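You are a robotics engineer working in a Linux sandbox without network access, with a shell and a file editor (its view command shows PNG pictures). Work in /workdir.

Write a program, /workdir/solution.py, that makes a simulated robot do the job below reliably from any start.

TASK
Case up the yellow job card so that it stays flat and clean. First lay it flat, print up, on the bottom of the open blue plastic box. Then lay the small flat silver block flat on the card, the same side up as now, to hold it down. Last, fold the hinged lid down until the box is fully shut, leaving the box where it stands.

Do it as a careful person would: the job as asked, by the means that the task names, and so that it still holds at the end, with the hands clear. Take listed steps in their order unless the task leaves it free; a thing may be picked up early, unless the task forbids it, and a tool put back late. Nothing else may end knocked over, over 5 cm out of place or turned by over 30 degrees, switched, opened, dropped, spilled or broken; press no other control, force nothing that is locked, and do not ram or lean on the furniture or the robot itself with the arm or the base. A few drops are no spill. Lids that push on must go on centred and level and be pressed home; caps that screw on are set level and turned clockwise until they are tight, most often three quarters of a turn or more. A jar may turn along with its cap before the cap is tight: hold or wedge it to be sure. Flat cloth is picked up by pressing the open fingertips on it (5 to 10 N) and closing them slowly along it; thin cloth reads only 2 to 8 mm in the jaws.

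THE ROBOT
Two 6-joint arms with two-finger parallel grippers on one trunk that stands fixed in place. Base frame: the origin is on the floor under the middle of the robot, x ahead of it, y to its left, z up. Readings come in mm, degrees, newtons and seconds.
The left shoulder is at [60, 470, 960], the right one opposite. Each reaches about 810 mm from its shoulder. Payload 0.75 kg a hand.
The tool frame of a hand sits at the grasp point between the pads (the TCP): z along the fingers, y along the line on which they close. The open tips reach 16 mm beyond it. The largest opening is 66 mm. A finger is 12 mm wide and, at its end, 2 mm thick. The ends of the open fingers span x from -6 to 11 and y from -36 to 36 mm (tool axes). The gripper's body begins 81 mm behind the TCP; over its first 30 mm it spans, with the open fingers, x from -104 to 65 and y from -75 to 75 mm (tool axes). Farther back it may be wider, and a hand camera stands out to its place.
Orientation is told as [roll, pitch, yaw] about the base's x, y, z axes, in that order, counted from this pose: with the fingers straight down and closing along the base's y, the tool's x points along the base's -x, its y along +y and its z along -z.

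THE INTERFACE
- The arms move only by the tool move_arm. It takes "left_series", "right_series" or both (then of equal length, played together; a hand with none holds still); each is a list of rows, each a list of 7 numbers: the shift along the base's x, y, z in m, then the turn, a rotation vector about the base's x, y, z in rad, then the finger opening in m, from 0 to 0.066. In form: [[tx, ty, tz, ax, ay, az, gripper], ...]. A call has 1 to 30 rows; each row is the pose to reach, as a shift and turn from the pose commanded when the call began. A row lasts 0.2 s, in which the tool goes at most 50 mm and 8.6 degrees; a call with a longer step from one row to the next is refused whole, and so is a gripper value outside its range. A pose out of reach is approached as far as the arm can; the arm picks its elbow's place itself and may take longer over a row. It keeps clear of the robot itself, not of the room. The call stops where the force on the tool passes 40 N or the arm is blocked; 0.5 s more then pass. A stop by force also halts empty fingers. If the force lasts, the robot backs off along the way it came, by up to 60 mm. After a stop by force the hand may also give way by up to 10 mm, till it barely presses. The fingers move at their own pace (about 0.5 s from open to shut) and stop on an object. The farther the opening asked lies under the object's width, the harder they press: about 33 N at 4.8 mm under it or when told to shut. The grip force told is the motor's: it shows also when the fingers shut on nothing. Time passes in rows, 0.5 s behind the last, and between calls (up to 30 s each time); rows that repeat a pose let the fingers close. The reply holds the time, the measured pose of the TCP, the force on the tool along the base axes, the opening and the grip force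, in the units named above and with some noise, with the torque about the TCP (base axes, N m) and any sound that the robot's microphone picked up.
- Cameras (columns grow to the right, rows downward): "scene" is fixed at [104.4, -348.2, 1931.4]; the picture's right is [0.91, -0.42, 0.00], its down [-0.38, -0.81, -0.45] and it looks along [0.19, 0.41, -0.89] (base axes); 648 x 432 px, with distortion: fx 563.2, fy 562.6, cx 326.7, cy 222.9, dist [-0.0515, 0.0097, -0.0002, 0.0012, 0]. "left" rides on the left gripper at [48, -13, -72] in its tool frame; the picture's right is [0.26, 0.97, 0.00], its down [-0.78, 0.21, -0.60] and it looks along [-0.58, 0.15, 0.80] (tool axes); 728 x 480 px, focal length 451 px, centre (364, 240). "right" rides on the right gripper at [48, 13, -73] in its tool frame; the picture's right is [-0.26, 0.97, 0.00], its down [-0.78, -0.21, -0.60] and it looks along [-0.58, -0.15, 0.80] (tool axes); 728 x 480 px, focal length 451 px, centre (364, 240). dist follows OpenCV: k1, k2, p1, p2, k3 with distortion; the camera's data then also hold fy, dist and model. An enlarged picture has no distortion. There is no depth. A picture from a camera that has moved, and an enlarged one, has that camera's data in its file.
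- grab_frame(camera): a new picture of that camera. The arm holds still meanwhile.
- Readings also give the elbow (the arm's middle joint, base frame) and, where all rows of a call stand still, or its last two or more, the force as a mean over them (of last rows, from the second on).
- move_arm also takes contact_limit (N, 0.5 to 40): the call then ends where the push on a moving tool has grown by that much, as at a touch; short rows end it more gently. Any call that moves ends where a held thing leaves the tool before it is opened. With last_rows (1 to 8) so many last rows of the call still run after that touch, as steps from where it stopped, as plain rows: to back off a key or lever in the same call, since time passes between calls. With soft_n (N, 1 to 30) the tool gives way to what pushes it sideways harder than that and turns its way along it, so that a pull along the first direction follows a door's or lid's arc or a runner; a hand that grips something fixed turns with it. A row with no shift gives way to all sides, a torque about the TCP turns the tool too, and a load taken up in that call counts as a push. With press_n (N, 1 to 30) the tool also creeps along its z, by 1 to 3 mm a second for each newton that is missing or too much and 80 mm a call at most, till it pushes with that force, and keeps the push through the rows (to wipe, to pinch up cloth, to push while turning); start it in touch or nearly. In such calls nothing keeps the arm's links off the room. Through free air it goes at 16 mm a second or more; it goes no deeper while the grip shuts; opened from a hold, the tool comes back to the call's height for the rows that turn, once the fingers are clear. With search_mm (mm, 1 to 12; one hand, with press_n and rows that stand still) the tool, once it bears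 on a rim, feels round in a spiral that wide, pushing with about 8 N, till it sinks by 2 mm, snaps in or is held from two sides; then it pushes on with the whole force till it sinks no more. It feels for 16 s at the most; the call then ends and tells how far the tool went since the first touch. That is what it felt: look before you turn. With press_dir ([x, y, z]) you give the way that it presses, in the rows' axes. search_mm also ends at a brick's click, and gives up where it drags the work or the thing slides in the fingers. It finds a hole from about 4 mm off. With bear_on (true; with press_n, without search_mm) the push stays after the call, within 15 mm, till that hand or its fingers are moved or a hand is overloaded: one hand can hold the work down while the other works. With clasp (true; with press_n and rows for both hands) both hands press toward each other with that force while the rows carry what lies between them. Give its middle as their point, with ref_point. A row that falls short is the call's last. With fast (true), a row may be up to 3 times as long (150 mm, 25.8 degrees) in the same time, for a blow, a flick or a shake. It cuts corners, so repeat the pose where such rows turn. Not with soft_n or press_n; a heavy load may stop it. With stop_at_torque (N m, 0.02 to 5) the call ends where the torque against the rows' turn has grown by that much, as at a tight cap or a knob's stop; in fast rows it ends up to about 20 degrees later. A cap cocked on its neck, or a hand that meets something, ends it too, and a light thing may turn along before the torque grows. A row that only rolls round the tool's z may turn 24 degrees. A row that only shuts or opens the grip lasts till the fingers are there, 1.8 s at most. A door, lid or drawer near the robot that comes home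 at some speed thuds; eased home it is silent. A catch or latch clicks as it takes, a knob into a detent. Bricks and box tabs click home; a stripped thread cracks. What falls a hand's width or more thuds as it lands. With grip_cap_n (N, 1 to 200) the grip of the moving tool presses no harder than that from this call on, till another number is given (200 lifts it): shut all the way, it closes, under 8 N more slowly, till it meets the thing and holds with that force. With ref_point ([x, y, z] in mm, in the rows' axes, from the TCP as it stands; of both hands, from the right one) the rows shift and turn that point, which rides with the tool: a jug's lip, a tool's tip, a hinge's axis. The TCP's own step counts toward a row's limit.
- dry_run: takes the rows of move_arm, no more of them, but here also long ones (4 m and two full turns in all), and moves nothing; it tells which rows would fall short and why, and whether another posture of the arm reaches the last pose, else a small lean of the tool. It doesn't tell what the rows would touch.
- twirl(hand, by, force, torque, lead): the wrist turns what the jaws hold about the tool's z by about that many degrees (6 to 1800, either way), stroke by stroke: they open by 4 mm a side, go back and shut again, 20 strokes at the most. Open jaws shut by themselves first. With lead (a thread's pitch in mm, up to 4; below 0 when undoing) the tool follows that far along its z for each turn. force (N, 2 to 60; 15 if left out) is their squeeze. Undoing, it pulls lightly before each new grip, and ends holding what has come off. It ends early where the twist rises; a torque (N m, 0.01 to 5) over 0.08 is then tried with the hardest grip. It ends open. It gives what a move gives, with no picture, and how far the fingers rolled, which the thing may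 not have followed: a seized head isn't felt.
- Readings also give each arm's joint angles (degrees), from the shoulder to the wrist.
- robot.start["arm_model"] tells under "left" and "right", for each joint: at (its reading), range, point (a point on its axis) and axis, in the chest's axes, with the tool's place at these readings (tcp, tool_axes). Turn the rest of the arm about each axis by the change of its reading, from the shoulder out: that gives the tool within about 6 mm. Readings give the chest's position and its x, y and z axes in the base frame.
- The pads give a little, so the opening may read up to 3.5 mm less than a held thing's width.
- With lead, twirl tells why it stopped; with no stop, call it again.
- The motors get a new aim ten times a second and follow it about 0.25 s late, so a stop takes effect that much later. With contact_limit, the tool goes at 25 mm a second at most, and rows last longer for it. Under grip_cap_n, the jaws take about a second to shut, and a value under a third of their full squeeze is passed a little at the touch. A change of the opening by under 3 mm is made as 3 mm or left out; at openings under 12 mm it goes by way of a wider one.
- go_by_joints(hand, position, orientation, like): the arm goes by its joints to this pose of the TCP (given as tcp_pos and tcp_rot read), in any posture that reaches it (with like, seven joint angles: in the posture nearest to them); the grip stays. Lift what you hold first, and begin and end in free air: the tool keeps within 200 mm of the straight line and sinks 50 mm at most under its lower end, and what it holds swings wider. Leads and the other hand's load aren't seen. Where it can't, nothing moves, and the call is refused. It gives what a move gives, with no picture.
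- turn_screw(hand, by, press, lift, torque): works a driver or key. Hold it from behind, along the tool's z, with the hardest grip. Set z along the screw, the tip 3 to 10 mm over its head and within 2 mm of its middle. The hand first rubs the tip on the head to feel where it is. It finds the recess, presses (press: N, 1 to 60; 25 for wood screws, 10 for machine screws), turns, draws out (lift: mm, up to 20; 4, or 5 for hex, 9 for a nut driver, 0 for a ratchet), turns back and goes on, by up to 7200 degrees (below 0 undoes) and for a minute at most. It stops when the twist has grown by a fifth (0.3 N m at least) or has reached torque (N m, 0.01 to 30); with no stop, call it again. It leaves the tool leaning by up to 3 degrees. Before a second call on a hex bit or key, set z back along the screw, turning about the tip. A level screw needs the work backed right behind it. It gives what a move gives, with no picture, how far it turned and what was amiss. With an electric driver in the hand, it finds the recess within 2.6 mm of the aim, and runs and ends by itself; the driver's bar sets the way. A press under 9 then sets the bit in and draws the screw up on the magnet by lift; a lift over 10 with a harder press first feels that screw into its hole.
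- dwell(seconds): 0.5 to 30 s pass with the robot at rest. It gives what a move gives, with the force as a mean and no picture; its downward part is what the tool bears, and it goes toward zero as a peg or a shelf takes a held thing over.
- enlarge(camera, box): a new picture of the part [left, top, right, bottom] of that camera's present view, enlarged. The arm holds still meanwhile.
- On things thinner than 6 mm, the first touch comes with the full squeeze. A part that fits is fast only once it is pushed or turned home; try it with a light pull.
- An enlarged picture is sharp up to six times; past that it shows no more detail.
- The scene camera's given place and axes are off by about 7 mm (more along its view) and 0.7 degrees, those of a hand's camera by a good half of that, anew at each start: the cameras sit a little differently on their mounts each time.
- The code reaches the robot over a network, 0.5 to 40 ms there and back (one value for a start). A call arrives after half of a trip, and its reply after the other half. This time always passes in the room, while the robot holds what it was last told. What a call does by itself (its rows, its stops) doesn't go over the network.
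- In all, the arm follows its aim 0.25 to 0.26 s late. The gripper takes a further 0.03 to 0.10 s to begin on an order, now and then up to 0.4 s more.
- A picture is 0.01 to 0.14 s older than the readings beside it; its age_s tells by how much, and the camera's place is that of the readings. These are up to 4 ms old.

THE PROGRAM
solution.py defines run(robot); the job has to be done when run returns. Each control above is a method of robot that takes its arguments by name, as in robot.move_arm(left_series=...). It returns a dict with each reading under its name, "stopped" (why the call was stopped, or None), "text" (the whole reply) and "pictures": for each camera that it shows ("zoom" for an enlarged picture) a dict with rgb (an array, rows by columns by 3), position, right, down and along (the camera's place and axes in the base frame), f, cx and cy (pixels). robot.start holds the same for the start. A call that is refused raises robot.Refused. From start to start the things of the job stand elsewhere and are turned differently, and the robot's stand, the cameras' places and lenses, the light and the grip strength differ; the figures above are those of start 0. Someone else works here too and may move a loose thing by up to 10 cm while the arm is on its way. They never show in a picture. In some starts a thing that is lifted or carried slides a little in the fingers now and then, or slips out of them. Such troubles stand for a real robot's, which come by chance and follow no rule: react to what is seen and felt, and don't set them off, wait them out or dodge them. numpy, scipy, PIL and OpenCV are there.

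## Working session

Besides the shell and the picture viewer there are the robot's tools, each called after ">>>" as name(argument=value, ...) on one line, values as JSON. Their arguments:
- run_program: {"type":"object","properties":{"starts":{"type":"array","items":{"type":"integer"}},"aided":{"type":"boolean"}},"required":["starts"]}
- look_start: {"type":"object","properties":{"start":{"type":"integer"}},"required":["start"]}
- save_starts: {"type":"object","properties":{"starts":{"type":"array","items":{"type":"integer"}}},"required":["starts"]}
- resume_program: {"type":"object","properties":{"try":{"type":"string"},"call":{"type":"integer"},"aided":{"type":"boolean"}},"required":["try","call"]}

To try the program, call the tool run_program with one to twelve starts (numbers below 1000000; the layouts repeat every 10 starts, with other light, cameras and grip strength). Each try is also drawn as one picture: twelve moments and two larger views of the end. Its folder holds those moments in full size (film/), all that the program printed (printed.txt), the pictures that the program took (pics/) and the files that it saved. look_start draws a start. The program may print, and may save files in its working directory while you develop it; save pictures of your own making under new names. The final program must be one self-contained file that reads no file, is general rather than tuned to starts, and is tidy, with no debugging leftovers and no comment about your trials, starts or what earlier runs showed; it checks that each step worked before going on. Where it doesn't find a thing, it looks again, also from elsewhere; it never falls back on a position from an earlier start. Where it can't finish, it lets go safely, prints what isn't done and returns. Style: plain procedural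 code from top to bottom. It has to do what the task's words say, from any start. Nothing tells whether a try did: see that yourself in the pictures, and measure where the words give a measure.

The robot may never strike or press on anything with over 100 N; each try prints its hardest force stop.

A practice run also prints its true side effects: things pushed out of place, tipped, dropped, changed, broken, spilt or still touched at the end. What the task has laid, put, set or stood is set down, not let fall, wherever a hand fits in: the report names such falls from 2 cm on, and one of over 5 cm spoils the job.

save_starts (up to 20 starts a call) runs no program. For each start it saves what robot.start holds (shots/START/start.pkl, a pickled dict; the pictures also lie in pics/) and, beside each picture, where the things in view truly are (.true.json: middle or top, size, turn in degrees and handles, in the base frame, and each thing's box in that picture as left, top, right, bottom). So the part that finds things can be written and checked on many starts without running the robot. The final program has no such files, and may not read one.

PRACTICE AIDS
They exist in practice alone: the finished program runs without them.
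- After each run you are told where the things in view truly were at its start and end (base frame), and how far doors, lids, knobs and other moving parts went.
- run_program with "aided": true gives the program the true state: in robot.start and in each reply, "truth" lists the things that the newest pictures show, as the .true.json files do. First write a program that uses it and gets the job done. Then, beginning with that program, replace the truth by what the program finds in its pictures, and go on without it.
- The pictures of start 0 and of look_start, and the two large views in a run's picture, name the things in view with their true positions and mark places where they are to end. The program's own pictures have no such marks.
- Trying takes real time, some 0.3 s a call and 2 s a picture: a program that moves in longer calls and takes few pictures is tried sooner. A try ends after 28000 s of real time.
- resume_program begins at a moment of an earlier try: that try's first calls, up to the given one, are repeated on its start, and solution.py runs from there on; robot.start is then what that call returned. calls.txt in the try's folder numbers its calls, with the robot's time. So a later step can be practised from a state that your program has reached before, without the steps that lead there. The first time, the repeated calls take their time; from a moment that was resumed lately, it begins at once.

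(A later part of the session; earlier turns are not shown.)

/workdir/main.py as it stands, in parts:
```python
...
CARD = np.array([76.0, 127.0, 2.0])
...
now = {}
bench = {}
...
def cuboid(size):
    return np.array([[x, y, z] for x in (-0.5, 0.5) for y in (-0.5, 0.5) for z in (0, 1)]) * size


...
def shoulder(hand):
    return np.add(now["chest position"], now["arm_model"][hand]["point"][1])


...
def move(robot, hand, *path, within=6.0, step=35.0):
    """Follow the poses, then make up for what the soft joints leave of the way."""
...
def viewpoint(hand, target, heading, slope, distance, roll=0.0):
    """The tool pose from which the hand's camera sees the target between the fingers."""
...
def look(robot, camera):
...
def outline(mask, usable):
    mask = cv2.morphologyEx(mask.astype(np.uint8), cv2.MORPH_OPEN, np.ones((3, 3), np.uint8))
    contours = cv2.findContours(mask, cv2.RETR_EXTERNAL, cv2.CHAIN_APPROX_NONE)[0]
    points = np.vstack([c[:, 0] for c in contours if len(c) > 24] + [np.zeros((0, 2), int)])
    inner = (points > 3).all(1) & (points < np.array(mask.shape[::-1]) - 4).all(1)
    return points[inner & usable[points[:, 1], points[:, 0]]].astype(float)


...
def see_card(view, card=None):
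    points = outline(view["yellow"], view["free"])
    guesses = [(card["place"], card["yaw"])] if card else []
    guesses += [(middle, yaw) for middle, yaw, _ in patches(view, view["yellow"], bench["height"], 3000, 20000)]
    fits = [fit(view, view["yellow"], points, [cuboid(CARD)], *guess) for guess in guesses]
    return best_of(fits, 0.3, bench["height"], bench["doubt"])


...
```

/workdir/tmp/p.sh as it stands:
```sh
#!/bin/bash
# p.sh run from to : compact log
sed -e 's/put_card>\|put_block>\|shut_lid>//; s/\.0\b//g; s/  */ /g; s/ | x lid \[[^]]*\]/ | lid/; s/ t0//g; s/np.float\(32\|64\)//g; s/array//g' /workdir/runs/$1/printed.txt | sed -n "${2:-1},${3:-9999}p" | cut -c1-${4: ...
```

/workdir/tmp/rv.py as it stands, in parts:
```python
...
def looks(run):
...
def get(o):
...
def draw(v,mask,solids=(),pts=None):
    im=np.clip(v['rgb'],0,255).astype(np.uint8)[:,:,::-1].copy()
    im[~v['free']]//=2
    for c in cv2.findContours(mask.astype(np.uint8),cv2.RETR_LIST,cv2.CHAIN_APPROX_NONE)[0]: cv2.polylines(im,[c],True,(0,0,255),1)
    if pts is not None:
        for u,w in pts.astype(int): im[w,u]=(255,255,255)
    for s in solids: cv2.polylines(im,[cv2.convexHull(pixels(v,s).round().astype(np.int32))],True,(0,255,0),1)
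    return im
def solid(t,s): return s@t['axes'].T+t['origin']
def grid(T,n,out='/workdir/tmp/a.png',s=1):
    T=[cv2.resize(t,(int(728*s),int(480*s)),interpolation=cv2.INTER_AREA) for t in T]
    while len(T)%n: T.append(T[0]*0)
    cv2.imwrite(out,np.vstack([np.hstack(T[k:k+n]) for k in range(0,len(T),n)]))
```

```bash
cd /workdir && sed -n 308,497p main.py
```

```text
    whole = cv2.arcLength(cv2.convexHull(pixels(view, np.vstack(posed(x))).astype(np.float32)), True)
    visible = len(outline(shape, view["free"])) + 1
    found = min((np.abs(outside(view, posed(x), points) + 0.5) < 1.8).sum() / visible, 1.0)
    filled = (mask & shape & view["free"]).sum() / ((shape & view["free"]).sum() + 1)
    level = turn(x[4], x[5]).T
    return {"place": x[:3], "yaw": x[3], "level": level, "axes": level @ turn(z=x[3]),
            "origin": view["pivot"] + level @ (x[:3] - view["pivot"]),
            "match": found * filled * (visible / whole) ** 0.4}


def best_of(fits, least, height=0.0, doubt=np.inf):
    good = [thing for thing in fits if thing["match"] > least and abs(thing["place"][2] - height) < doubt]
    return max(good, key=lambda thing: thing["match"], default=None)


def patches(view, mask, height, smallest, largest):
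    """Middle, yaw and size of the mask's patches, taken to lie at this height, with an area in the range."""
    found = []
    for contour in cv2.findContours(mask.astype(np.uint8), cv2.RETR_EXTERNAL, cv2.CHAIN_APPROX_SIMPLE)[0]:
        flat = on_plane(view, contour[:, 0].astype(float), height)[:, :2].astype(np.float32)
        middle, size, angle = cv2.minAreaRect(flat)
        if smallest < cv2.contourArea(flat) < largest and min(size) > 0.4 * smallest ** 0.5:
            found.append((np.r_[middle, height], wrap(angle if size[0] < size[1] else angle + 90), sorted(size)))
    return found


def see_box(view, box=None, angles=(WIDE_OPEN,)):
    points = outline(view["blue"], view["free"] & grown(shrunk(view["wood"], 1), 6))
    mask = view["blue"] | view["yellow"]
    guesses = [(box["place"], box["yaw"])] if box else []
    for middle, _, _ in patches(view, grown(view["blue"], 3), bench["height"] + 50, 12000, 250000):
        guesses += [(middle - turn(z=yaw) @ [35, 0, 50], yaw) for yaw in (0, -40, 40)]
    fits = []
    for place, yaw in guesses:
        for angle in angles:
            solids = [rounded(TRAY_RINGS), swung(rounded(LID_RINGS), angle)]
            fits.append({**fit(view, mask, points, solids, place, yaw, give=(40.0, 3.0, 3.0)), "angle": angle})
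        if best_of(fits, 0.6):
            break
    return best_of(fits, 0.3, bench["height"], bench["doubt"])


def see_card(view, card=None):
    points = outline(view["yellow"], view["free"])
    guesses = [(card["place"], card["yaw"])] if card else []
    guesses += [(middle, yaw) for middle, yaw, _ in patches(view, view["yellow"], bench["height"], 3000, 20000)]
    fits = [fit(view, view["yellow"], points, [cuboid(CARD)], *guess) for guess in guesses]
    return best_of(fits, 0.3, bench["height"], bench["doubt"])


def see_card_in(view, box, height, pitch):
    """The card's own pose in the box's frame; it is expected about this high and pitched this much."""
    inner = seen_from(view, box)
    points = outline(view["yellow"], view["free"])
    return best_of([fit({**inner, "pivot": middle}, view["yellow"], points, [cuboid(CARD)], middle, yaw, (pitch, 0), (40.0, 15.0, 15.0))
                    for middle, yaw, _ in patches(inner, view["yellow"], height, 3000, 20000)
                    if np.abs(middle[:2]).max() < 170], 0.4)


def see_block(view):
    """The block's top, which is a grey patch on the wood; its sides mirror the wood."""
    grey = (view["warmth"] < -0.22) & view["free"]
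    fits = []
    for middle, yaw, size in patches(view, grey, bench["height"] + BLOCK[2], 450, 1700):
        if np.abs(np.log(size / BLOCK[:2])).max() < 0.35:
            top = [cuboid([*BLOCK[:2], 0.01])]
            patch = silhouette(view, [cuboid([*size, 0.01]) @ turn(z=yaw).T + middle])
            mask = view["warmth"] < np.median(view["warmth"][patch]) / 2
            around = grown(patch, 8) & ~grown(patch, 3) & view["free"]
            block = fit(view, mask, outline(mask & grown(patch, 4), view["free"]), top, middle, yaw)
            block["match"] *= view["wood"][around].mean() * np.exp(-abs(np.log(size[1] / size[0] * BLOCK[0] / BLOCK[1])))
            fits.append(block)
    return best_of(fits, 0.4, bench["height"] + BLOCK[2], bench["doubt"])


def see_edge(view, card):
    """A point on the bench's right edge, abreast of the card, and the edge's yaw.

    Where the edge is out of sight, the point is as far as the bench is seen and the yaw is None.
    """
    ahead, out = np.arange(-110, 111, 4.0), np.arange(-20, 450, 1.0)
    grid = np.stack(np.broadcast_arrays(ahead[:, None], -out, 0.0), axis=-1)
    flat = pixels(view, card["origin"] + grid @ card["level"].T)
    covered = grown(silhouette(view, [cuboid(CARD) @ card["axes"].T + card["origin"]]), 5)
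    known = sample(view["free"] & ~covered, flat) > 0.99
    votes = np.where(sample(view["wood"], flat) > 0.5, 1, -1) * known
    ends = np.cumsum(votes, axis=1).argmax(1)
    clear = np.array([votes[k, max(end - 7, 0):end + 1].sum() - votes[k, end + 1:end + 13].sum() >= 17
                      for k, end in enumerate(ends)])
    if clear.sum() >= 8:
        lines = [(offset, slope) for slope in np.linspace(-0.3, 0.3, 31)
                 for offset in out[ends[clear]] - slope * ahead[clear]]
        on_line = max((clear & (np.abs(out[ends] - offset - slope * ahead) < 2.5) for offset, slope in lines), key=np.sum)
        if np.ptp(ahead[on_line]) >= 40 and on_line.sum() >= max(8, 0.6 * clear.sum()):
            slope, offset = np.polyfit(ahead[on_line], out[ends[on_line]], 1)
            return card["place"] - [0, offset, 0], -np.degrees(np.arctan(slope))
    return card["place"] - [0, np.median(out[ends]), 0], None


def search(robot, name, see):
    """Find a thing in the scene camera, or else with the hands' cameras from places along the bench."""
    thing = see(look(robot, "scene"))
    for hand, ahead, inward in [(hand, *spot) for spot in ((380, 220), (380, 420), (480, 250), (380, 40)) for hand in SIDE]:
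        if thing:
            break
        target = np.r_[shoulder(hand)[:2] + [ahead, -inward * SIDE[hand]], bench["height"]]
        move(robot, hand, viewpoint(hand, target, -35 * SIDE[hand], 55, 420), within=30)
        thing = see(look(robot, hand))
        park(robot, hand)
    check(thing, f"the {name} is not to be seen")
    return thing


def find_box(robot):
    return search(robot, "box", lambda view: see_box(view, angles=(WIDE_OPEN, 80, 0)))


def observe(robot, box, angles=(WIDE_OPEN,)):
    """The left camera's view and the box in it."""
    view = look(robot, "left")
    box = see_box(view, box, angles)
    check(box, "the left camera lost sight of the box")
    return view, box


def oversee(robot, box):
    """Bring the left camera over the box, at the side that the right hand leaves free."""
    for _ in range(3):
        expected = box["place"]
        axes = turn(z=box["yaw"])
        move(robot, "left", viewpoint("left", expected + axes @ [32, 0, 28], box["yaw"] - 80, 65, 345, -130), within=12)
        view, box = observe(robot, box)
        if np.linalg.norm(box["place"] - expected) < 40:
            break
    bench.update(height=box["place"][2], doubt=25.0)
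    return view, box


# The card

def drag(robot, card, goal, goal_yaw):
    """Slide the card with two fingertips pressed on it, unless it turns out to lie elsewhere."""
    twist = wrap(goal_yaw - card["yaw"])
    axes = card["level"] @ turn(z=goal_yaw - twist / 2) @ DOWN
    spot = turn(z=goal_yaw - twist) @ [0, 15, CARD[2]] - axes @ TIP
    opening["right"] = 44.0
    for height in (45, 10, 0):
        if height:
            move(robot, "right", (card["place"] + spot + [0, 0, height], axes), within=4 + height / 10)
        else:
            press(robot, "right", 5)
        seen = see_card(look(robot, "right"), card)
        if not seen or np.linalg.norm((seen["place"] - card["place"])[:2]) > 15:
            break
        card = seen
    else:
        p, r = tcp("right")
        end = np.r_[(goal + turn(z=twist) @ (p - card["place"]))[:2], p[2]]
        follow(robot, "right", [(end, turn(z=twist) @ r)], 12, 4, press_n=5)
        card = {**card, "place": goal, "yaw": goal_yaw}
    shift(robot, "right", [0, 0, 60], within=15)
    opening["right"] = OPEN
    return seen if seen and height else card


def slide_to_edge(robot, card):
    """Slide the card until one end stands out over the bench's right edge."""
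    for _ in range(9):
        move(robot, "right", viewpoint("right", card["place"] + [0, -45, 0], -60, 65, 345), within=12)
        view, expected = look(robot, "right"), card["place"]
        card = see_card(view, card)
        check(card, "the right camera lost sight of the card")
        if np.linalg.norm(card["place"] - expected) > 40:
            continue
        edge, edge_yaw = see_edge(view, card)
        along, inward, _ = turn(z=edge_yaw or 0.0).T
        overhang = CARD[1] / 2 - (card["place"] - edge) @ inward
        easy = np.clip(edge[0], *(shoulder("right")[0] + np.array([320, 400])))
        if edge_yaw is None:
            check(overhang < -40, "the bench's edge is not to be seen")
        elif 30 < overhang < 48 and abs(wrap(card["yaw"] - edge_yaw)) < 8 and abs(easy - edge[0]) < 25:
            return {**card, "yaw": wrap(card["yaw"])}
        wanted = 0 if edge_yaw is None else 38
        card = drag(robot, card, edge + along * (easy - edge[0]) + inward * (CARD[1] / 2 - wanted), edge_yaw or 0.0)
    check(False, "the card does not come to the bench's edge")


def take_card(robot, card):
    """Pinch the overhanging end by its faces, with the hand level, and lift it."""
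    level = turn(x=90) @ DOWN
```

```bash
cd /workdir && bash tmp/p.sh 016_start0 1 70 190
```

```text
 l t=0.8 [withdraw>park] [ 298.9 191.1 1188.3] err [0. 0. 0.] 0 F 4 w 66 
 l t=2.7 [withdraw>park] [ 301. 409.5 1150. ] err [ 1. -0.5 0. ] 1 F 15 w 66 
 r t=3.5 [withdraw>park] [ 300.3 -469.8 1157.5] err [0. 0. 0.] 0 F 2 w 66 
 r t=4.4 [withdraw>park] [ 299.8 -411.7 1151.3] err [-0.2 -1.7 1.3] 0.4 F 10 w 66 
LOOK scene t=4.4 [find_box>search]
 TRUE card [390, -170, 901] -90 | block [370, 280, 904] 0 | lid 105 t | h box [410, 70, 921] -90
 see_box [422.9 96.1 905.5] yaw -0.3 lean [-1. 0.9] m 0.92 105
 l t=7.2 [oversee] [ 433.3 208.4 1166.6] err [-3.3 4.1 0.2] 2 F 17 w 66 
LOOK left t=7.2 [oversee>observe]
 calibrate (([-2.2, 0. , 2.9]), (0.8491154))
 TRUE card [390, -170, 901] -90 | block [370, 280, 904] 0 | lid 105 t | h box [410, 70, 921] -90
 see_box [415.6 67. 895.4] yaw 1.7 lean [1.1 2.1] m 0.68 105
 see_card_in None
 l t=8.2 [park] [ 433.6 207. 1166.8] err [ 0.3 -1.4 0.2] 0.3 F 20 w 66 
 l t=10.7 [park] [ 304.8 406.8 1150. ] err [ 4.8 -3.2 0. ] 2.3 F 16 w 66 
LOOK scene t=10.7 [search]
 TRUE card [390, -170, 901] -90 | block [370, 280, 904] 0 | lid 105 t | h box [410, 70, 921] -90
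 see_card [ 381.1 -172.2 898.3] yaw 0.3 lean [ 0.4 -0.2] m 0.90 
 r t=13.1 [slide_to_edge] [ 324.1 -126.1 1128.8] err [-2.4 -2. -3.2] 1.4 F 19 w 66 
LOOK right t=13.1 [slide_to_edge]
 calibrate (([ 1.2, 2.8, -0.7]), (0.76263374))
 TRUE card [390, -170, 901] -90 | block [370, 280, 904] 0 | lid 105 t | h box [410, 70, 921] -90
 see_card [ 409.2 -184.4 900.2] yaw -0.9 lean [-5.7 -2.7] m 0.93 
 see_edge (([ 409.2, -420.4, 900.2]), (-4.450036662633214))
 r t=15.6 [slide_to_edge>drag] [ 412. -165.2 967.9] err [0. 2.7 4.6] 1.3 F 5 w 43.9 
LOOK right t=15.6 [slide_to_edge>drag]
 TRUE card [390, -170, 901] -90 | block [370, 280, 904] 0 | lid 105 t | h box [410, 70, 921] -90
 see_card [ 398.8 -176.2 895.6] yaw 3 lean [-8.2 -5.2] m 0.70 
 r t=16.7 [slide_to_edge>drag] [ 403.3 -162. 924.1] err [ 1.7 -2.3 0.4] 0.4 F 7 w 43.9 
LOOK right t=16.7 [slide_to_edge>drag]
 TRUE card [390, -170, 901] -90 | block [370, 280, 904] 0 | lid 105 t | h box [410, 70, 921] -90
 see_card [ 398.7 -173.3 894.6] yaw 4 lean [-8.4 -5. ] m 0.68 
 r t=18.3 [slide_to_edge>drag>press] [ 403.3 -160.9 915.9] err [ 0. 1.1 -8.2] 0.6 F 18 w 44.2 5
LOOK right t=18.3 [slide_to_edge>drag]
 TRUE card [390, -170, 901] -90 | block [370, 280, 904] 0 | lid 105 t | h box [410, 70, 921] -90
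 see_card [ 399.8 -173.1 896.8] yaw 4 lean [-8.4 -4.9] m 0.66 
 r t=22.7 [slide_to_edge>drag] [ 414.4 -376.2 919. ] err [-1. 6.9 3.1] 0.8 F 17 w 43.5 5
 r t=23.7 [slide_to_edge>drag] [ 411.4 -381. 966.3] err [ -3. -4.8 -12.7] 1.8 F 10 w 43.9 
 r t=25.8 [slide_to_edge] [ 363.9 -346.3 1135.5] err [7.4 0.6 1.5] 2.3 F 9 w 66 
LOOK right t=25.8 [slide_to_edge]
 TRUE card [405, -382, 901] -95 | block [370, 280, 904] 0 | lid 105 t | h box [410, 70, 921] -90
 see_card [ 416.4 -411. 903.4] yaw -5.6 lean [-5.5 2.6] m 0.68 
 see_edge (([ 416.4, -428. , 903.4]), (-1.6641581427299772))
 l t=28.4 [oversee] [ 421. 180.3 1155.8] err [-4.5 4.6 -0.4] 2.5 F 19 w 66 
LOOK left t=28.4 [oversee>observe]
 TRUE card [405, -382, 901] -95 | block [370, 280, 904] 0 | lid 105 t | h box [410, 70, 921] -90
 see_box [414.5 67.1 895.9] yaw 1.7 lean [1.2 2. ] m 0.60 105
 r t=32.5 [take_card] [ 395.2 -524.4 973. ] err [-6.2 1.6 9.6] 1.9 F 14 w 66 
 r t=33.2 [take_card] [ 400.2 -528. 965. ] err [-1.2 -2. 1.6] 1.2 F 14 w 66 
LOOK right t=33.2 [take_card]
 TRUE card [405, -382, 901] -95 | block [370, 280, 904] 0 | lid 105 t | h box [410, 70, 921] -90
 see_card None
Trying to lay the card in the box: the card is no longer at the edge
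 l t=34.1 [withdraw>park] [ 421.2 178.9 1156.2] err [0. 0. 0.] 0 F 19 w 66 
 l t=36.6 [withdraw>park] [ 304.4 405.2 1150.3] err [ 4.4 -4.8 0.3] 2.2 F 16 w 66 
 r t=38.2 [withdraw>park] [ 407.3 -530.9 1105.6] err [ 6.8 -2.8 -14.4] 1.5 F 7 w 66 
 r t=41.5 [withdraw>park] [ 300.6 -408.1 1158. ] err [0.6 1.9 8. ] 3.5 F 9 w 66 
LOOK scene t=41.5 [find_box>search]
 TRUE card [405, -382, 901] -95 | block [370, 280, 904] 0 | lid 105 t | h box [410, 70, 921] -90
 see_box [420.5 94.5 904.2] yaw -0.1 lean [-0.9 0.8] m 0.91 105
 l t=44.3 [oversee] [ 429.3 207.1 1164.3] err [-4.6 4.4 -0.8] 2.2 F 19 w 66 
LOOK left t=44.3 [oversee>observe]
 TRUE card [405, -382, 901] -95 | block [370, 280, 904] 0 | lid 105 t | h box [410, 70, 921] -90
 see_box [415.1 67.2 895.4] yaw 1.7 lean [1.2 2. ] m 0.66 105
 see_card_in None
 l t=45.1 [park] [ 429.5 206.3 1164.9] err [ 0.2 -0.8 0.6] 0.3 F 18 w 66 
 l t=47.6 [park] [ 304.6 406.3 1150.8] err [ 4.6 -3.7 0.8] 2.2 F 17 w 66 
LOOK scene t=47.6 [search]
 TRUE card [405, -382, 901] -95 | block [370, 280, 904] 0 | lid 105 t | h box [410, 70, 921] -90
 see_card None
```

```bash
cd /workdir/tmp && cat > t3.py <<'E'
from rv import *
bench.update(height=896,doubt=25); L=looks('016_start0'); T=[]
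for o in L:
    if any(t in o['head'] for t in ('t=13.1','t=15.6','t=25.8','t=33.2','t=47.6', 't=18.3')):
        v=get(o); c=see_card(v); print(o['head'], c and (c['place'],c['match']))
        T.append(draw(v,v['yellow'],[solid(c,cuboid(CARD))] if c else [],outline(v['yellow'],v['free'])))
grid(T,2,s=.9)
E
python3 t3.py
```

```text
LOOK right t=13.1 [put_card>slide_to_edge] (array([ 409.4, -184.9,  900.6]), np.float64(0.9211588621223795))
LOOK right t=15.6 [put_card>slide_to_edge>drag] (array([ 398.9, -176.2,  895.7]), np.float64(0.6984708788421022))
LOOK right t=18.3 [put_card>slide_to_edge>drag] (array([ 399.9, -173.2,  897. ]), np.float64(0.6622093628474295))
LOOK right t=25.8 [put_card>slide_to_edge] None
LOOK right t=33.2 [put_card>take_card] None
LOOK scene t=47.6 [put_card>search] None
```

View /workdir/tmp/a.png

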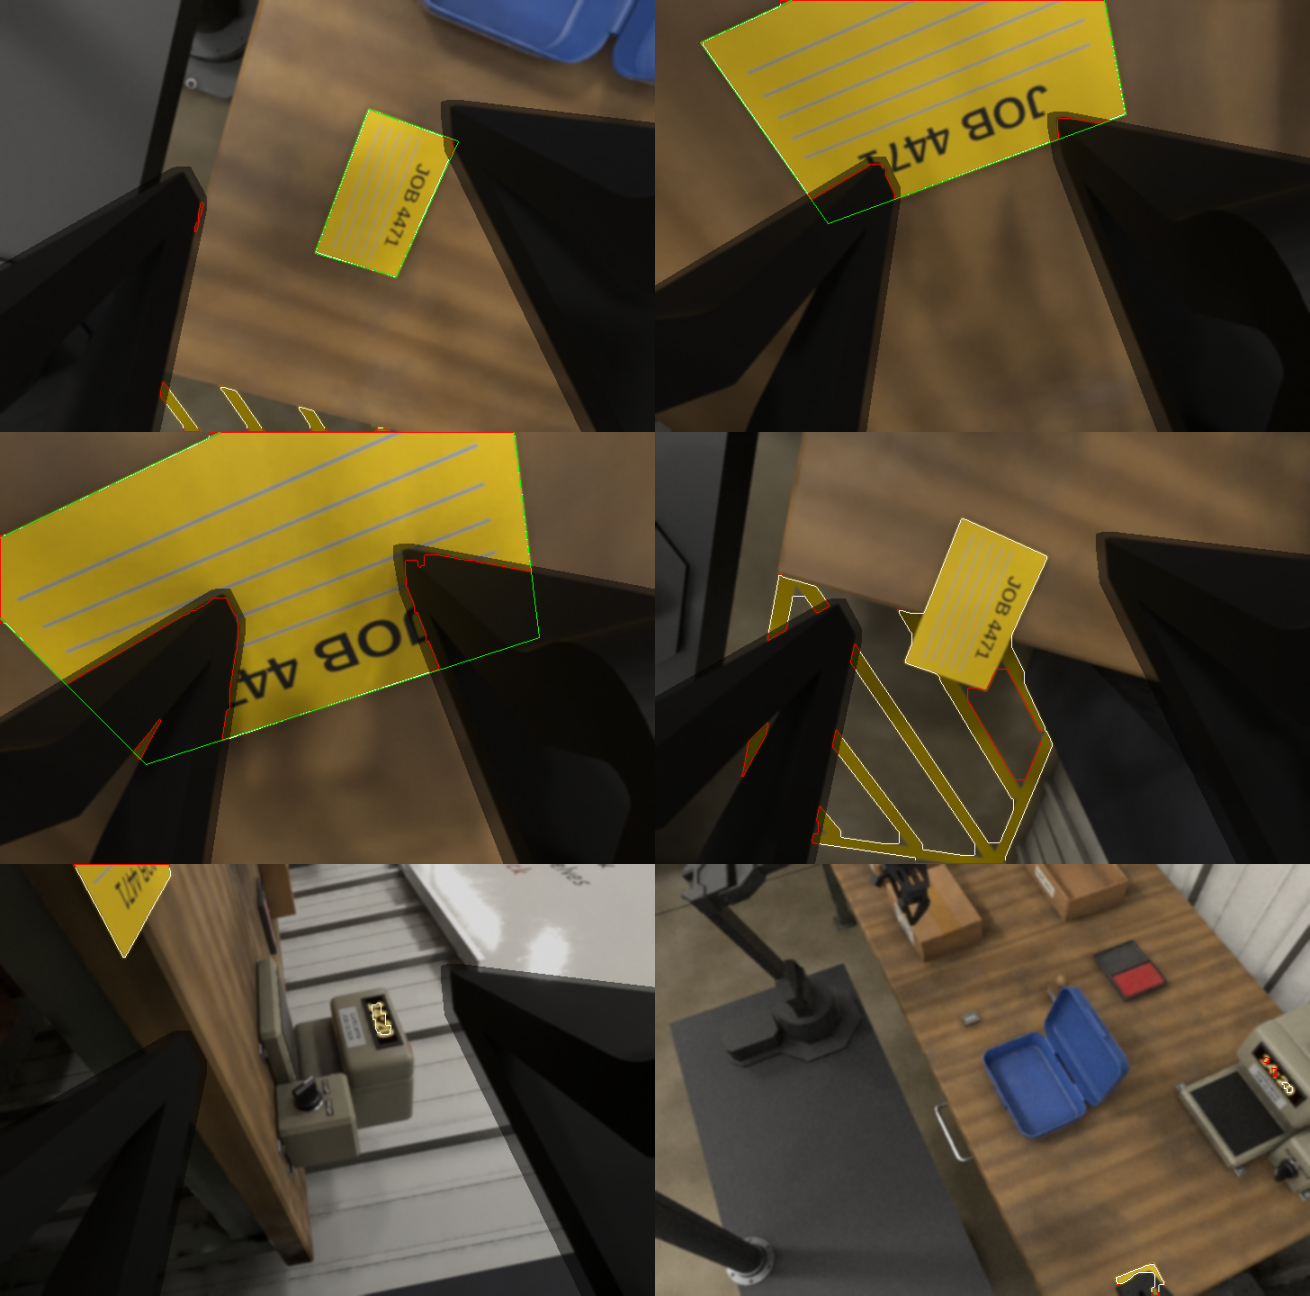

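```bash
cd /workdir && grep -n "Trying" runs/016_start15/printed.txt; bash tmp/p.sh 016_start15 18 125 175 | cut -c1-175
```

```text
80:Trying to lay the card in the box: the right camera lost sight of the card
146:Trying to lay the card in the box: the card is not to be seen
212:Trying to lay the card in the box: the card is not to be seen
278:Trying to lay the card in the box: the card is not to be seen
 see_card [ 444. -209.6 906.4] yaw 0.8 lean [-0.9 0.2] m 0.89 
 r t=13.5 [slide_to_edge] [ 385.6 -164.4 1140.1] err [-3.8 -2.9 -0.1] 1.4 F 24 w 66 
LOOK right t=13.5 [slide_to_edge]
 calibrate (([ 7.9, 1.9, -3.1]), (0.9267318))
 TRUE card [440, -220, 901] -90 | block [420, 230, 904] 0 | lid 105 t | h box [460, 20, 921] -90
 see_card [ 437. -223.8 899.5] yaw -0.4 lean [-0.1 1.5] m 0.94 
 see_edge (([ 437. , -450.8, 899.5]), None)
 r t=16 [slide_to_edge>drag] [ 439.2 -206.2 966.9] err [-1.6 2.6 4.5] 1.1 F 7 w 44 
LOOK right t=16 [slide_to_edge>drag]
 TRUE card [440, -220, 901] -90 | block [420, 230, 904] 0 | lid 105 t | h box [460, 20, 921] -90
 see_card [ 440.8 -223.5 900.6] yaw -1.2 lean [0.3 2.2] m 0.80 
 r t=17 [slide_to_edge>drag] [ 445.3 -207.6 927.5] err [ 0.7 0.9 -1. ] 0.1 F 7 w 44 
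LOOK right t=17 [slide_to_edge>drag]
 TRUE card [424, -280, 901] -90 | block [420, 230, 904] 0 | lid 105 t | h box [460, 20, 921] -90
 see_card [ 424.4 -284. 898.7] yaw -0.7 lean [1.1 0.4] m 0.57 
 r t=18 [slide_to_edge>drag] [ 445.8 -209.8 966.3] err [ 0.5 -2.2 -21.2] 2.4 F 7 w 44 
 r t=18.7 [slide_to_edge>drag] [ 446.4 -209.2 988. ] err [ 1.1 -1.6 0.5] 0.1 F 9 w 44 
 r t=21 [slide_to_edge] [ 373.2 -230.6 1137.4] err [3.5 5.3 4.9] 2.8 F 9 w 66 
LOOK right t=21 [slide_to_edge]
 TRUE card [421, -290, 901] -90 | block [420, 230, 904] 0 | lid 105 t | h box [460, 20, 921] -90
 see_card [ 417.7 -294.5 899.5] yaw -0 lean [0.4 1.5] m 0.95 
 see_edge (([ 417.7, -452.5, 899.5]), None)
 r t=23.5 [slide_to_edge>drag] [ 415.3 -281.7 980.4] err [-6.2 -2.1 18. ] 2.2 F 6 w 44 
 r t=24.2 [slide_to_edge>drag] [ 421.7 -281.1 962.5] err [ 0.2 -1.5 0.1] 0.3 F 6 w 44 
LOOK right t=24.2 [slide_to_edge>drag]
 TRUE card [421, -290, 901] -90 | block [420, 230, 904] 0 | lid 105 t | h box [460, 20, 921] -90
 see_card [ 421.9 -291.7 900.3] yaw -1 lean [0.5 2. ] m 0.78 
 r t=25 [slide_to_edge>drag] [ 425.2 -276.2 928.9] err [-0.4 0.6 0.7] 0.3 F 7 w 44 
LOOK right t=25 [slide_to_edge>drag]
 TRUE card [421, -290, 901] -90 | block [420, 230, 904] 0 | lid 105 t | h box [460, 20, 921] -90
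 see_card [ 421.6 -292.1 900.2] yaw -1.2 lean [0.6 2.1] m 0.76 
 r t=26.6 [slide_to_edge>drag>press] [ 426.4 -275.6 918.9] err [ 1.2 0.6 -10. ] 0.5 F 17 w 43.7 5
LOOK right t=26.6 [slide_to_edge>drag]
 TRUE card [423, -289, 901] -90 | block [420, 230, 904] 0 | lid 105 t | h box [460, 20, 921] -90
 see_card [ 423.3 -291.8 900.4] yaw -1.2 lean [0.6 2.1] m 0.75 
 r t=29 [slide_to_edge>drag] [ 420.9 -367. 918.7] err [ 0.1 5.8 -0.2] 0.4 F 18 w 44.4 5
 r t=29.9 [slide_to_edge>drag] [ 418.6 -372.2 963.5] err [ -2.3 -5.2 -15.2] 2.3 F 10 w 44 
 r t=30.7 [slide_to_edge>drag] [ 420.6 -370. 979.2] err [-0.3 -3. 0.5] 0.2 F 8 w 44 
 r t=33 [slide_to_edge] [ 369.2 -339.8 1135. ] err [6.1 1.1 1.7] 2.5 F 8 w 66 
LOOK right t=33 [slide_to_edge]
 TRUE card [416, -384, 901] -89 | block [420, 230, 904] 0 | lid 105 t | h box [460, 20, 921] -90
 see_card [ 408.3 -381.2 898.6] yaw 0.2 lean [-0.3 0.5] m 0.90 
 see_edge (([ 408.3, -663.2, 898.6]), (1.477916266172404))
 r t=35.5 [slide_to_edge>drag] [ 405.9 -364.3 975.4] err [-5.7 1.7 13.8] 2.5 F 7 w 44 
 r t=36.2 [slide_to_edge>drag] [ 411.6 -368. 960.2] err [-0. -2. -1.4] 0.4 F 4 w 44 
LOOK right t=36.2 [slide_to_edge>drag]
 TRUE card [416, -384, 901] -89 | block [420, 230, 904] 0 | lid 105 t | h box [460, 20, 921] -90
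 see_card [ 418.3 -386.3 904.7] yaw -0.7 lean [0.5 5.7] m 0.62 
 r t=37.1 [slide_to_edge>drag] [ 421.7 -369.9 933.5] err [0. 1.3 0.9] 0.3 F 7 w 44 
LOOK right t=37.1 [slide_to_edge>drag]
 TRUE card [416, -384, 901] -89 | block [420, 230, 904] 0 | lid 105 t | h box [460, 20, 921] -90
 see_card [ 415.5 -384.8 899.8] yaw -0.8 lean [0.7 1.8] m 0.64 
 r t=38.7 [slide_to_edge>drag>press] [ 421.9 -370.2 921.1] err [ 0.2 -0.3 -12.4] 0.1 F 6 w 44 5
LOOK right t=38.7 [slide_to_edge>drag]
 TRUE card [416, -384, 901] -89 | block [420, 230, 904] 0 | lid 105 t | h box [460, 20, 921] -90
 see_card [ 415.5 -385.2 900.4] yaw -0.9 lean [0.8 1.9] m 0.65 
 r t=43.8 [slide_to_edge>drag] [ 409.6 -619.8 891.3] err [ -4.1 2.7 -29.8] 1 F 13 w 44 5
 r t=44.7 [slide_to_edge>drag] [ 411. -620.8 937.6] err [ 1.4 -1. -13.7] 1.3 F 9 w 44 
 r t=47 [slide_to_edge] [ 359.9 -593.6 1134.9] err [ 6.9 -4. 2.5] 2.2 F 8 w 66 
LOOK right t=47 [slide_to_edge]
 TRUE card [370, -575, 1084] -160 t69 | block [420, 230, 904] 0 | lid 105 t
 see_card None
Trying to lay the card in the box: the right camera lost sight of the card
 l t=47.8 [withdraw>park] [ 301.7 404.4 1148.5] err [0. 0. 0.] 0 F 15 w 66 
 l t=48.5 [withdraw>park] [ 300. 409.7 1151.4] err [ 0.1 -0.1 1.3] 0.3 F 15 w 66 
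 r t=49.2 [withdraw>park] [ 359.4 -593.6 1135.7] err [0. 0. 0.] 0 F 9 w 66 
 r t=51.5 [withdraw>park] [ 302.5 -406.3 1159.3] err [2.6 3.9 9.2] 1.3 F 14 w 66 
LOOK scene t=51.5 [find_box>search]
 TRUE card [299, -388, 1106] -85 t64 | block [420, 230, 904] 0 | lid 105 t
 see_box [465.2 16.3 896.3] yaw 0.8 lean [-0.2 0.4] m 0.94 105
 l t=54.2 [oversee] [ 473.6 129.8 1157.3] err [-3.3 5.1 0.1] 2.4 F 25 w 66 
LOOK left t=54.2 [oversee>observe]
 TRUE card [299, -387, 1106] -85 t64 | block [420, 230, 904] 0 | lid 105 t | h box [460, 20, 921] -90
 see_box [458.7 19.6 899.1] yaw -0.6 lean [-0.3 -0.3] m 0.59 105
 see_card_in None
 l t=55.1 [park] [ 474.3 128.7 1158.3] err [ 0.7 -1.1 1. ] 0.3 F 25 w 66 
 l t=57.9 [park] [ 303.6 406.5 1150.8] err [ 3.7 -3.3 0.7] 2.5 F 16 w 66 
LOOK scene t=57.9 [search]
 TRUE card [299, -387, 1106] -85 t64 | block [420, 230, 904] 0 | lid 105 t
 see_card None
 l t=59.8 [search] [ 284.5 362. 1170.2] err [-0.3 2.6 -1.8] 1.3 F 9 w 66 
LOOK left t=59.8 [search]
 TRUE card [299, -387, 1106] -85 t64 | block [420, 230, 904] 0 | lid 105 t
 see_card None
 l t=60.6 [search>park] [ 284.3 361.4 1170.5] err [-0.2 -0.6 0.3] 0.6 F 9 w 66 
 l t=62.3 [search>park] [ 299.2 406.7 1151.2] err [-0.7 -3.1 1.1] 1.4 F 14 w 66 
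 r t=64.1 [search] [ 280. -363.7 1173.9] err [-4.8 -3.9 1.9] 0.7 F 15 w 66 
LOOK right t=64.1 [search]
 TRUE card [264, -347, 1121] -43 t69 | block [420, 230, 904] 0 | lid 105 t
 see_card None
 r t=64.9 [search>park] [ 279.6 -363.1 1174.1] err [-0.4 0.6 0.2] 0.3 F 16 w 66 
 r t=66.6 [search>park] [ 301.2 -407.3 1151.6] err [1.3 2.9 1.5] 0.9 F 10 w 66 
 l t=68.7 [search] [ 283.9 164. 1172.3] err [-0.9 4.6 0.3] 1.9 F 20 w 66 
LOOK left t=68.7 [search]
 TRUE card [298, -391, 1098] -86 t63 | block [420, 230, 904] 0 | lid 105 t | h box [460, 20, 921] -90
 see_card None
 l t=69.5 [search>park] [ 284. 162.5 1172.3] err [ 0.1 -1.5 0. ] 0.1 F 21 w 66 
 l t=71.6 [search>park] [ 303.2 403.2 1151.5] err [ 3.3 -6.6 1.4] 1.2 F 15 w 66 
 r t=73.7 [search] [ 286.1 -163.4 1166. ] err [ 1.3 -3.6 -6. ] 0.9 F 22 w 66 
LOOK right t=73.7 [search]
 TRUE card [269, -141, 1113] -42 t70 | block [420, 230, 904] 0 | lid 105 t | h box [460, 20, 921] -90
 see_card None
 r t=74.5 [search>park] [ 286.2 -162.4 1166. ] err [0.1 1. 0. ] 0.2 F 21 w 66 
 r t=76.6 [search>park] [ 303.7 -405. 1151.9] err [3.8 5.2 1.8] 0.9 F 14 w 66 
 l t=78.3 [search] [ 379.8 334.4 1171.5] err [-5. 5. -0.5] 1 F 18 w 66 
LOOK left t=78.3 [search]
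 TRUE card [299, -389, 1098] -87 t63 | block [420, 230, 904] 0 | lid 105 t | h box [460, 20, 921] -90
 see_card None
```

```bash
cd /workdir/tmp && cat > t3.py <<'E'
from rv import *
bench.update(height=899,doubt=25); L=looks('016_start15'); T=[]
for o in L:
    if any(t in o['head'] for t in ('t=13.5','t=21.0','t=33.0')):
        v=get(o); c=see_card(v); print(o['head'], c and (c['place'],c['match']))
        T.append(draw(v,v['yellow']*0))
        T.append(cv2.cvtColor((v['wood']*255).astype(np.uint8),cv2.COLOR_GRAY2BGR))
grid(T,2,s=.9)
E
python3 t3.py
```

```text
LOOK right t=13.5 [put_card>slide_to_edge] (array([ 437. , -223.8,  899.5]), np.float64(0.9444347720073505))
LOOK right t=21.0 [put_card>slide_to_edge] (array([ 417.7, -294.4,  899.6]), np.float64(0.9511119124129147))
LOOK right t=33.0 [put_card>slide_to_edge] None
```

View /workdir/tmp/a.png

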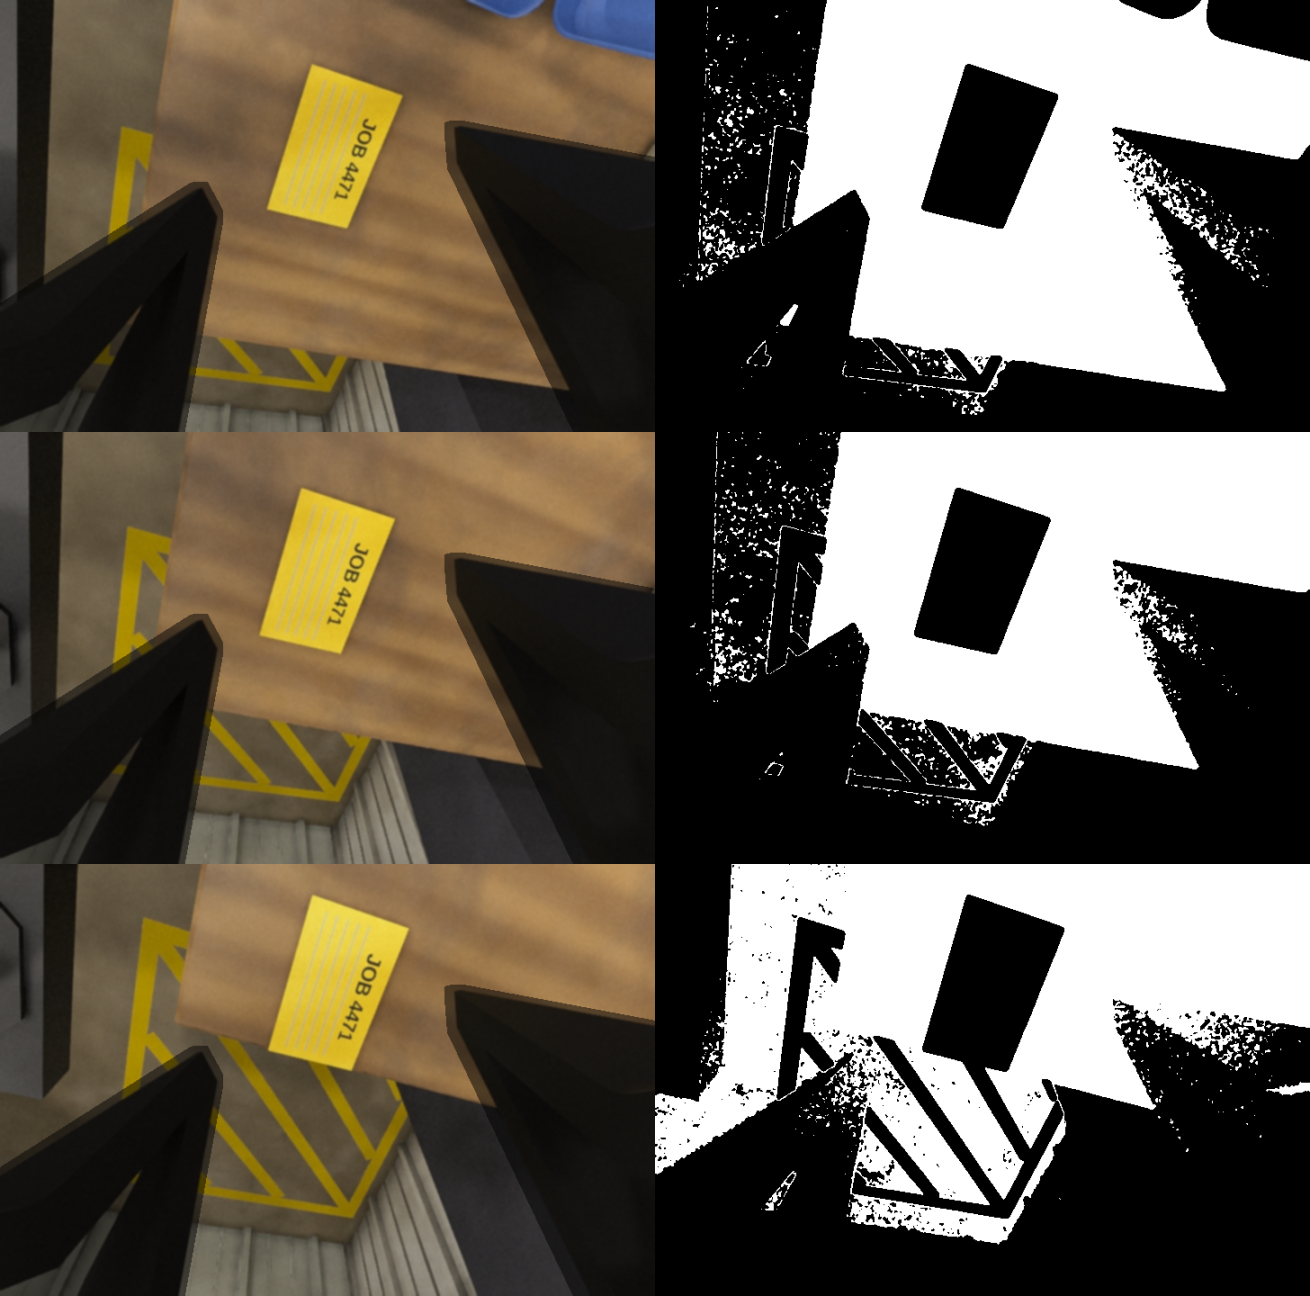

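```bash
cd /workdir
cat > e7.py <<'E'

def run(robot):
    now.update(robot.start)
    bench.update(height=shoulder("left")[2] - 50, doubt=200.0)
    card = see_card(look(robot, "scene"))
    for d in (45, 130, 210):
        move(robot, "right", viewpoint("right", card["place"] + [0, -d, 0], -60, 65, 345), within=12)
        see_card(look(robot, "right"), card)
E
cat main.py dbg.py e7.py > solution.py
```

```text
(no output)
```

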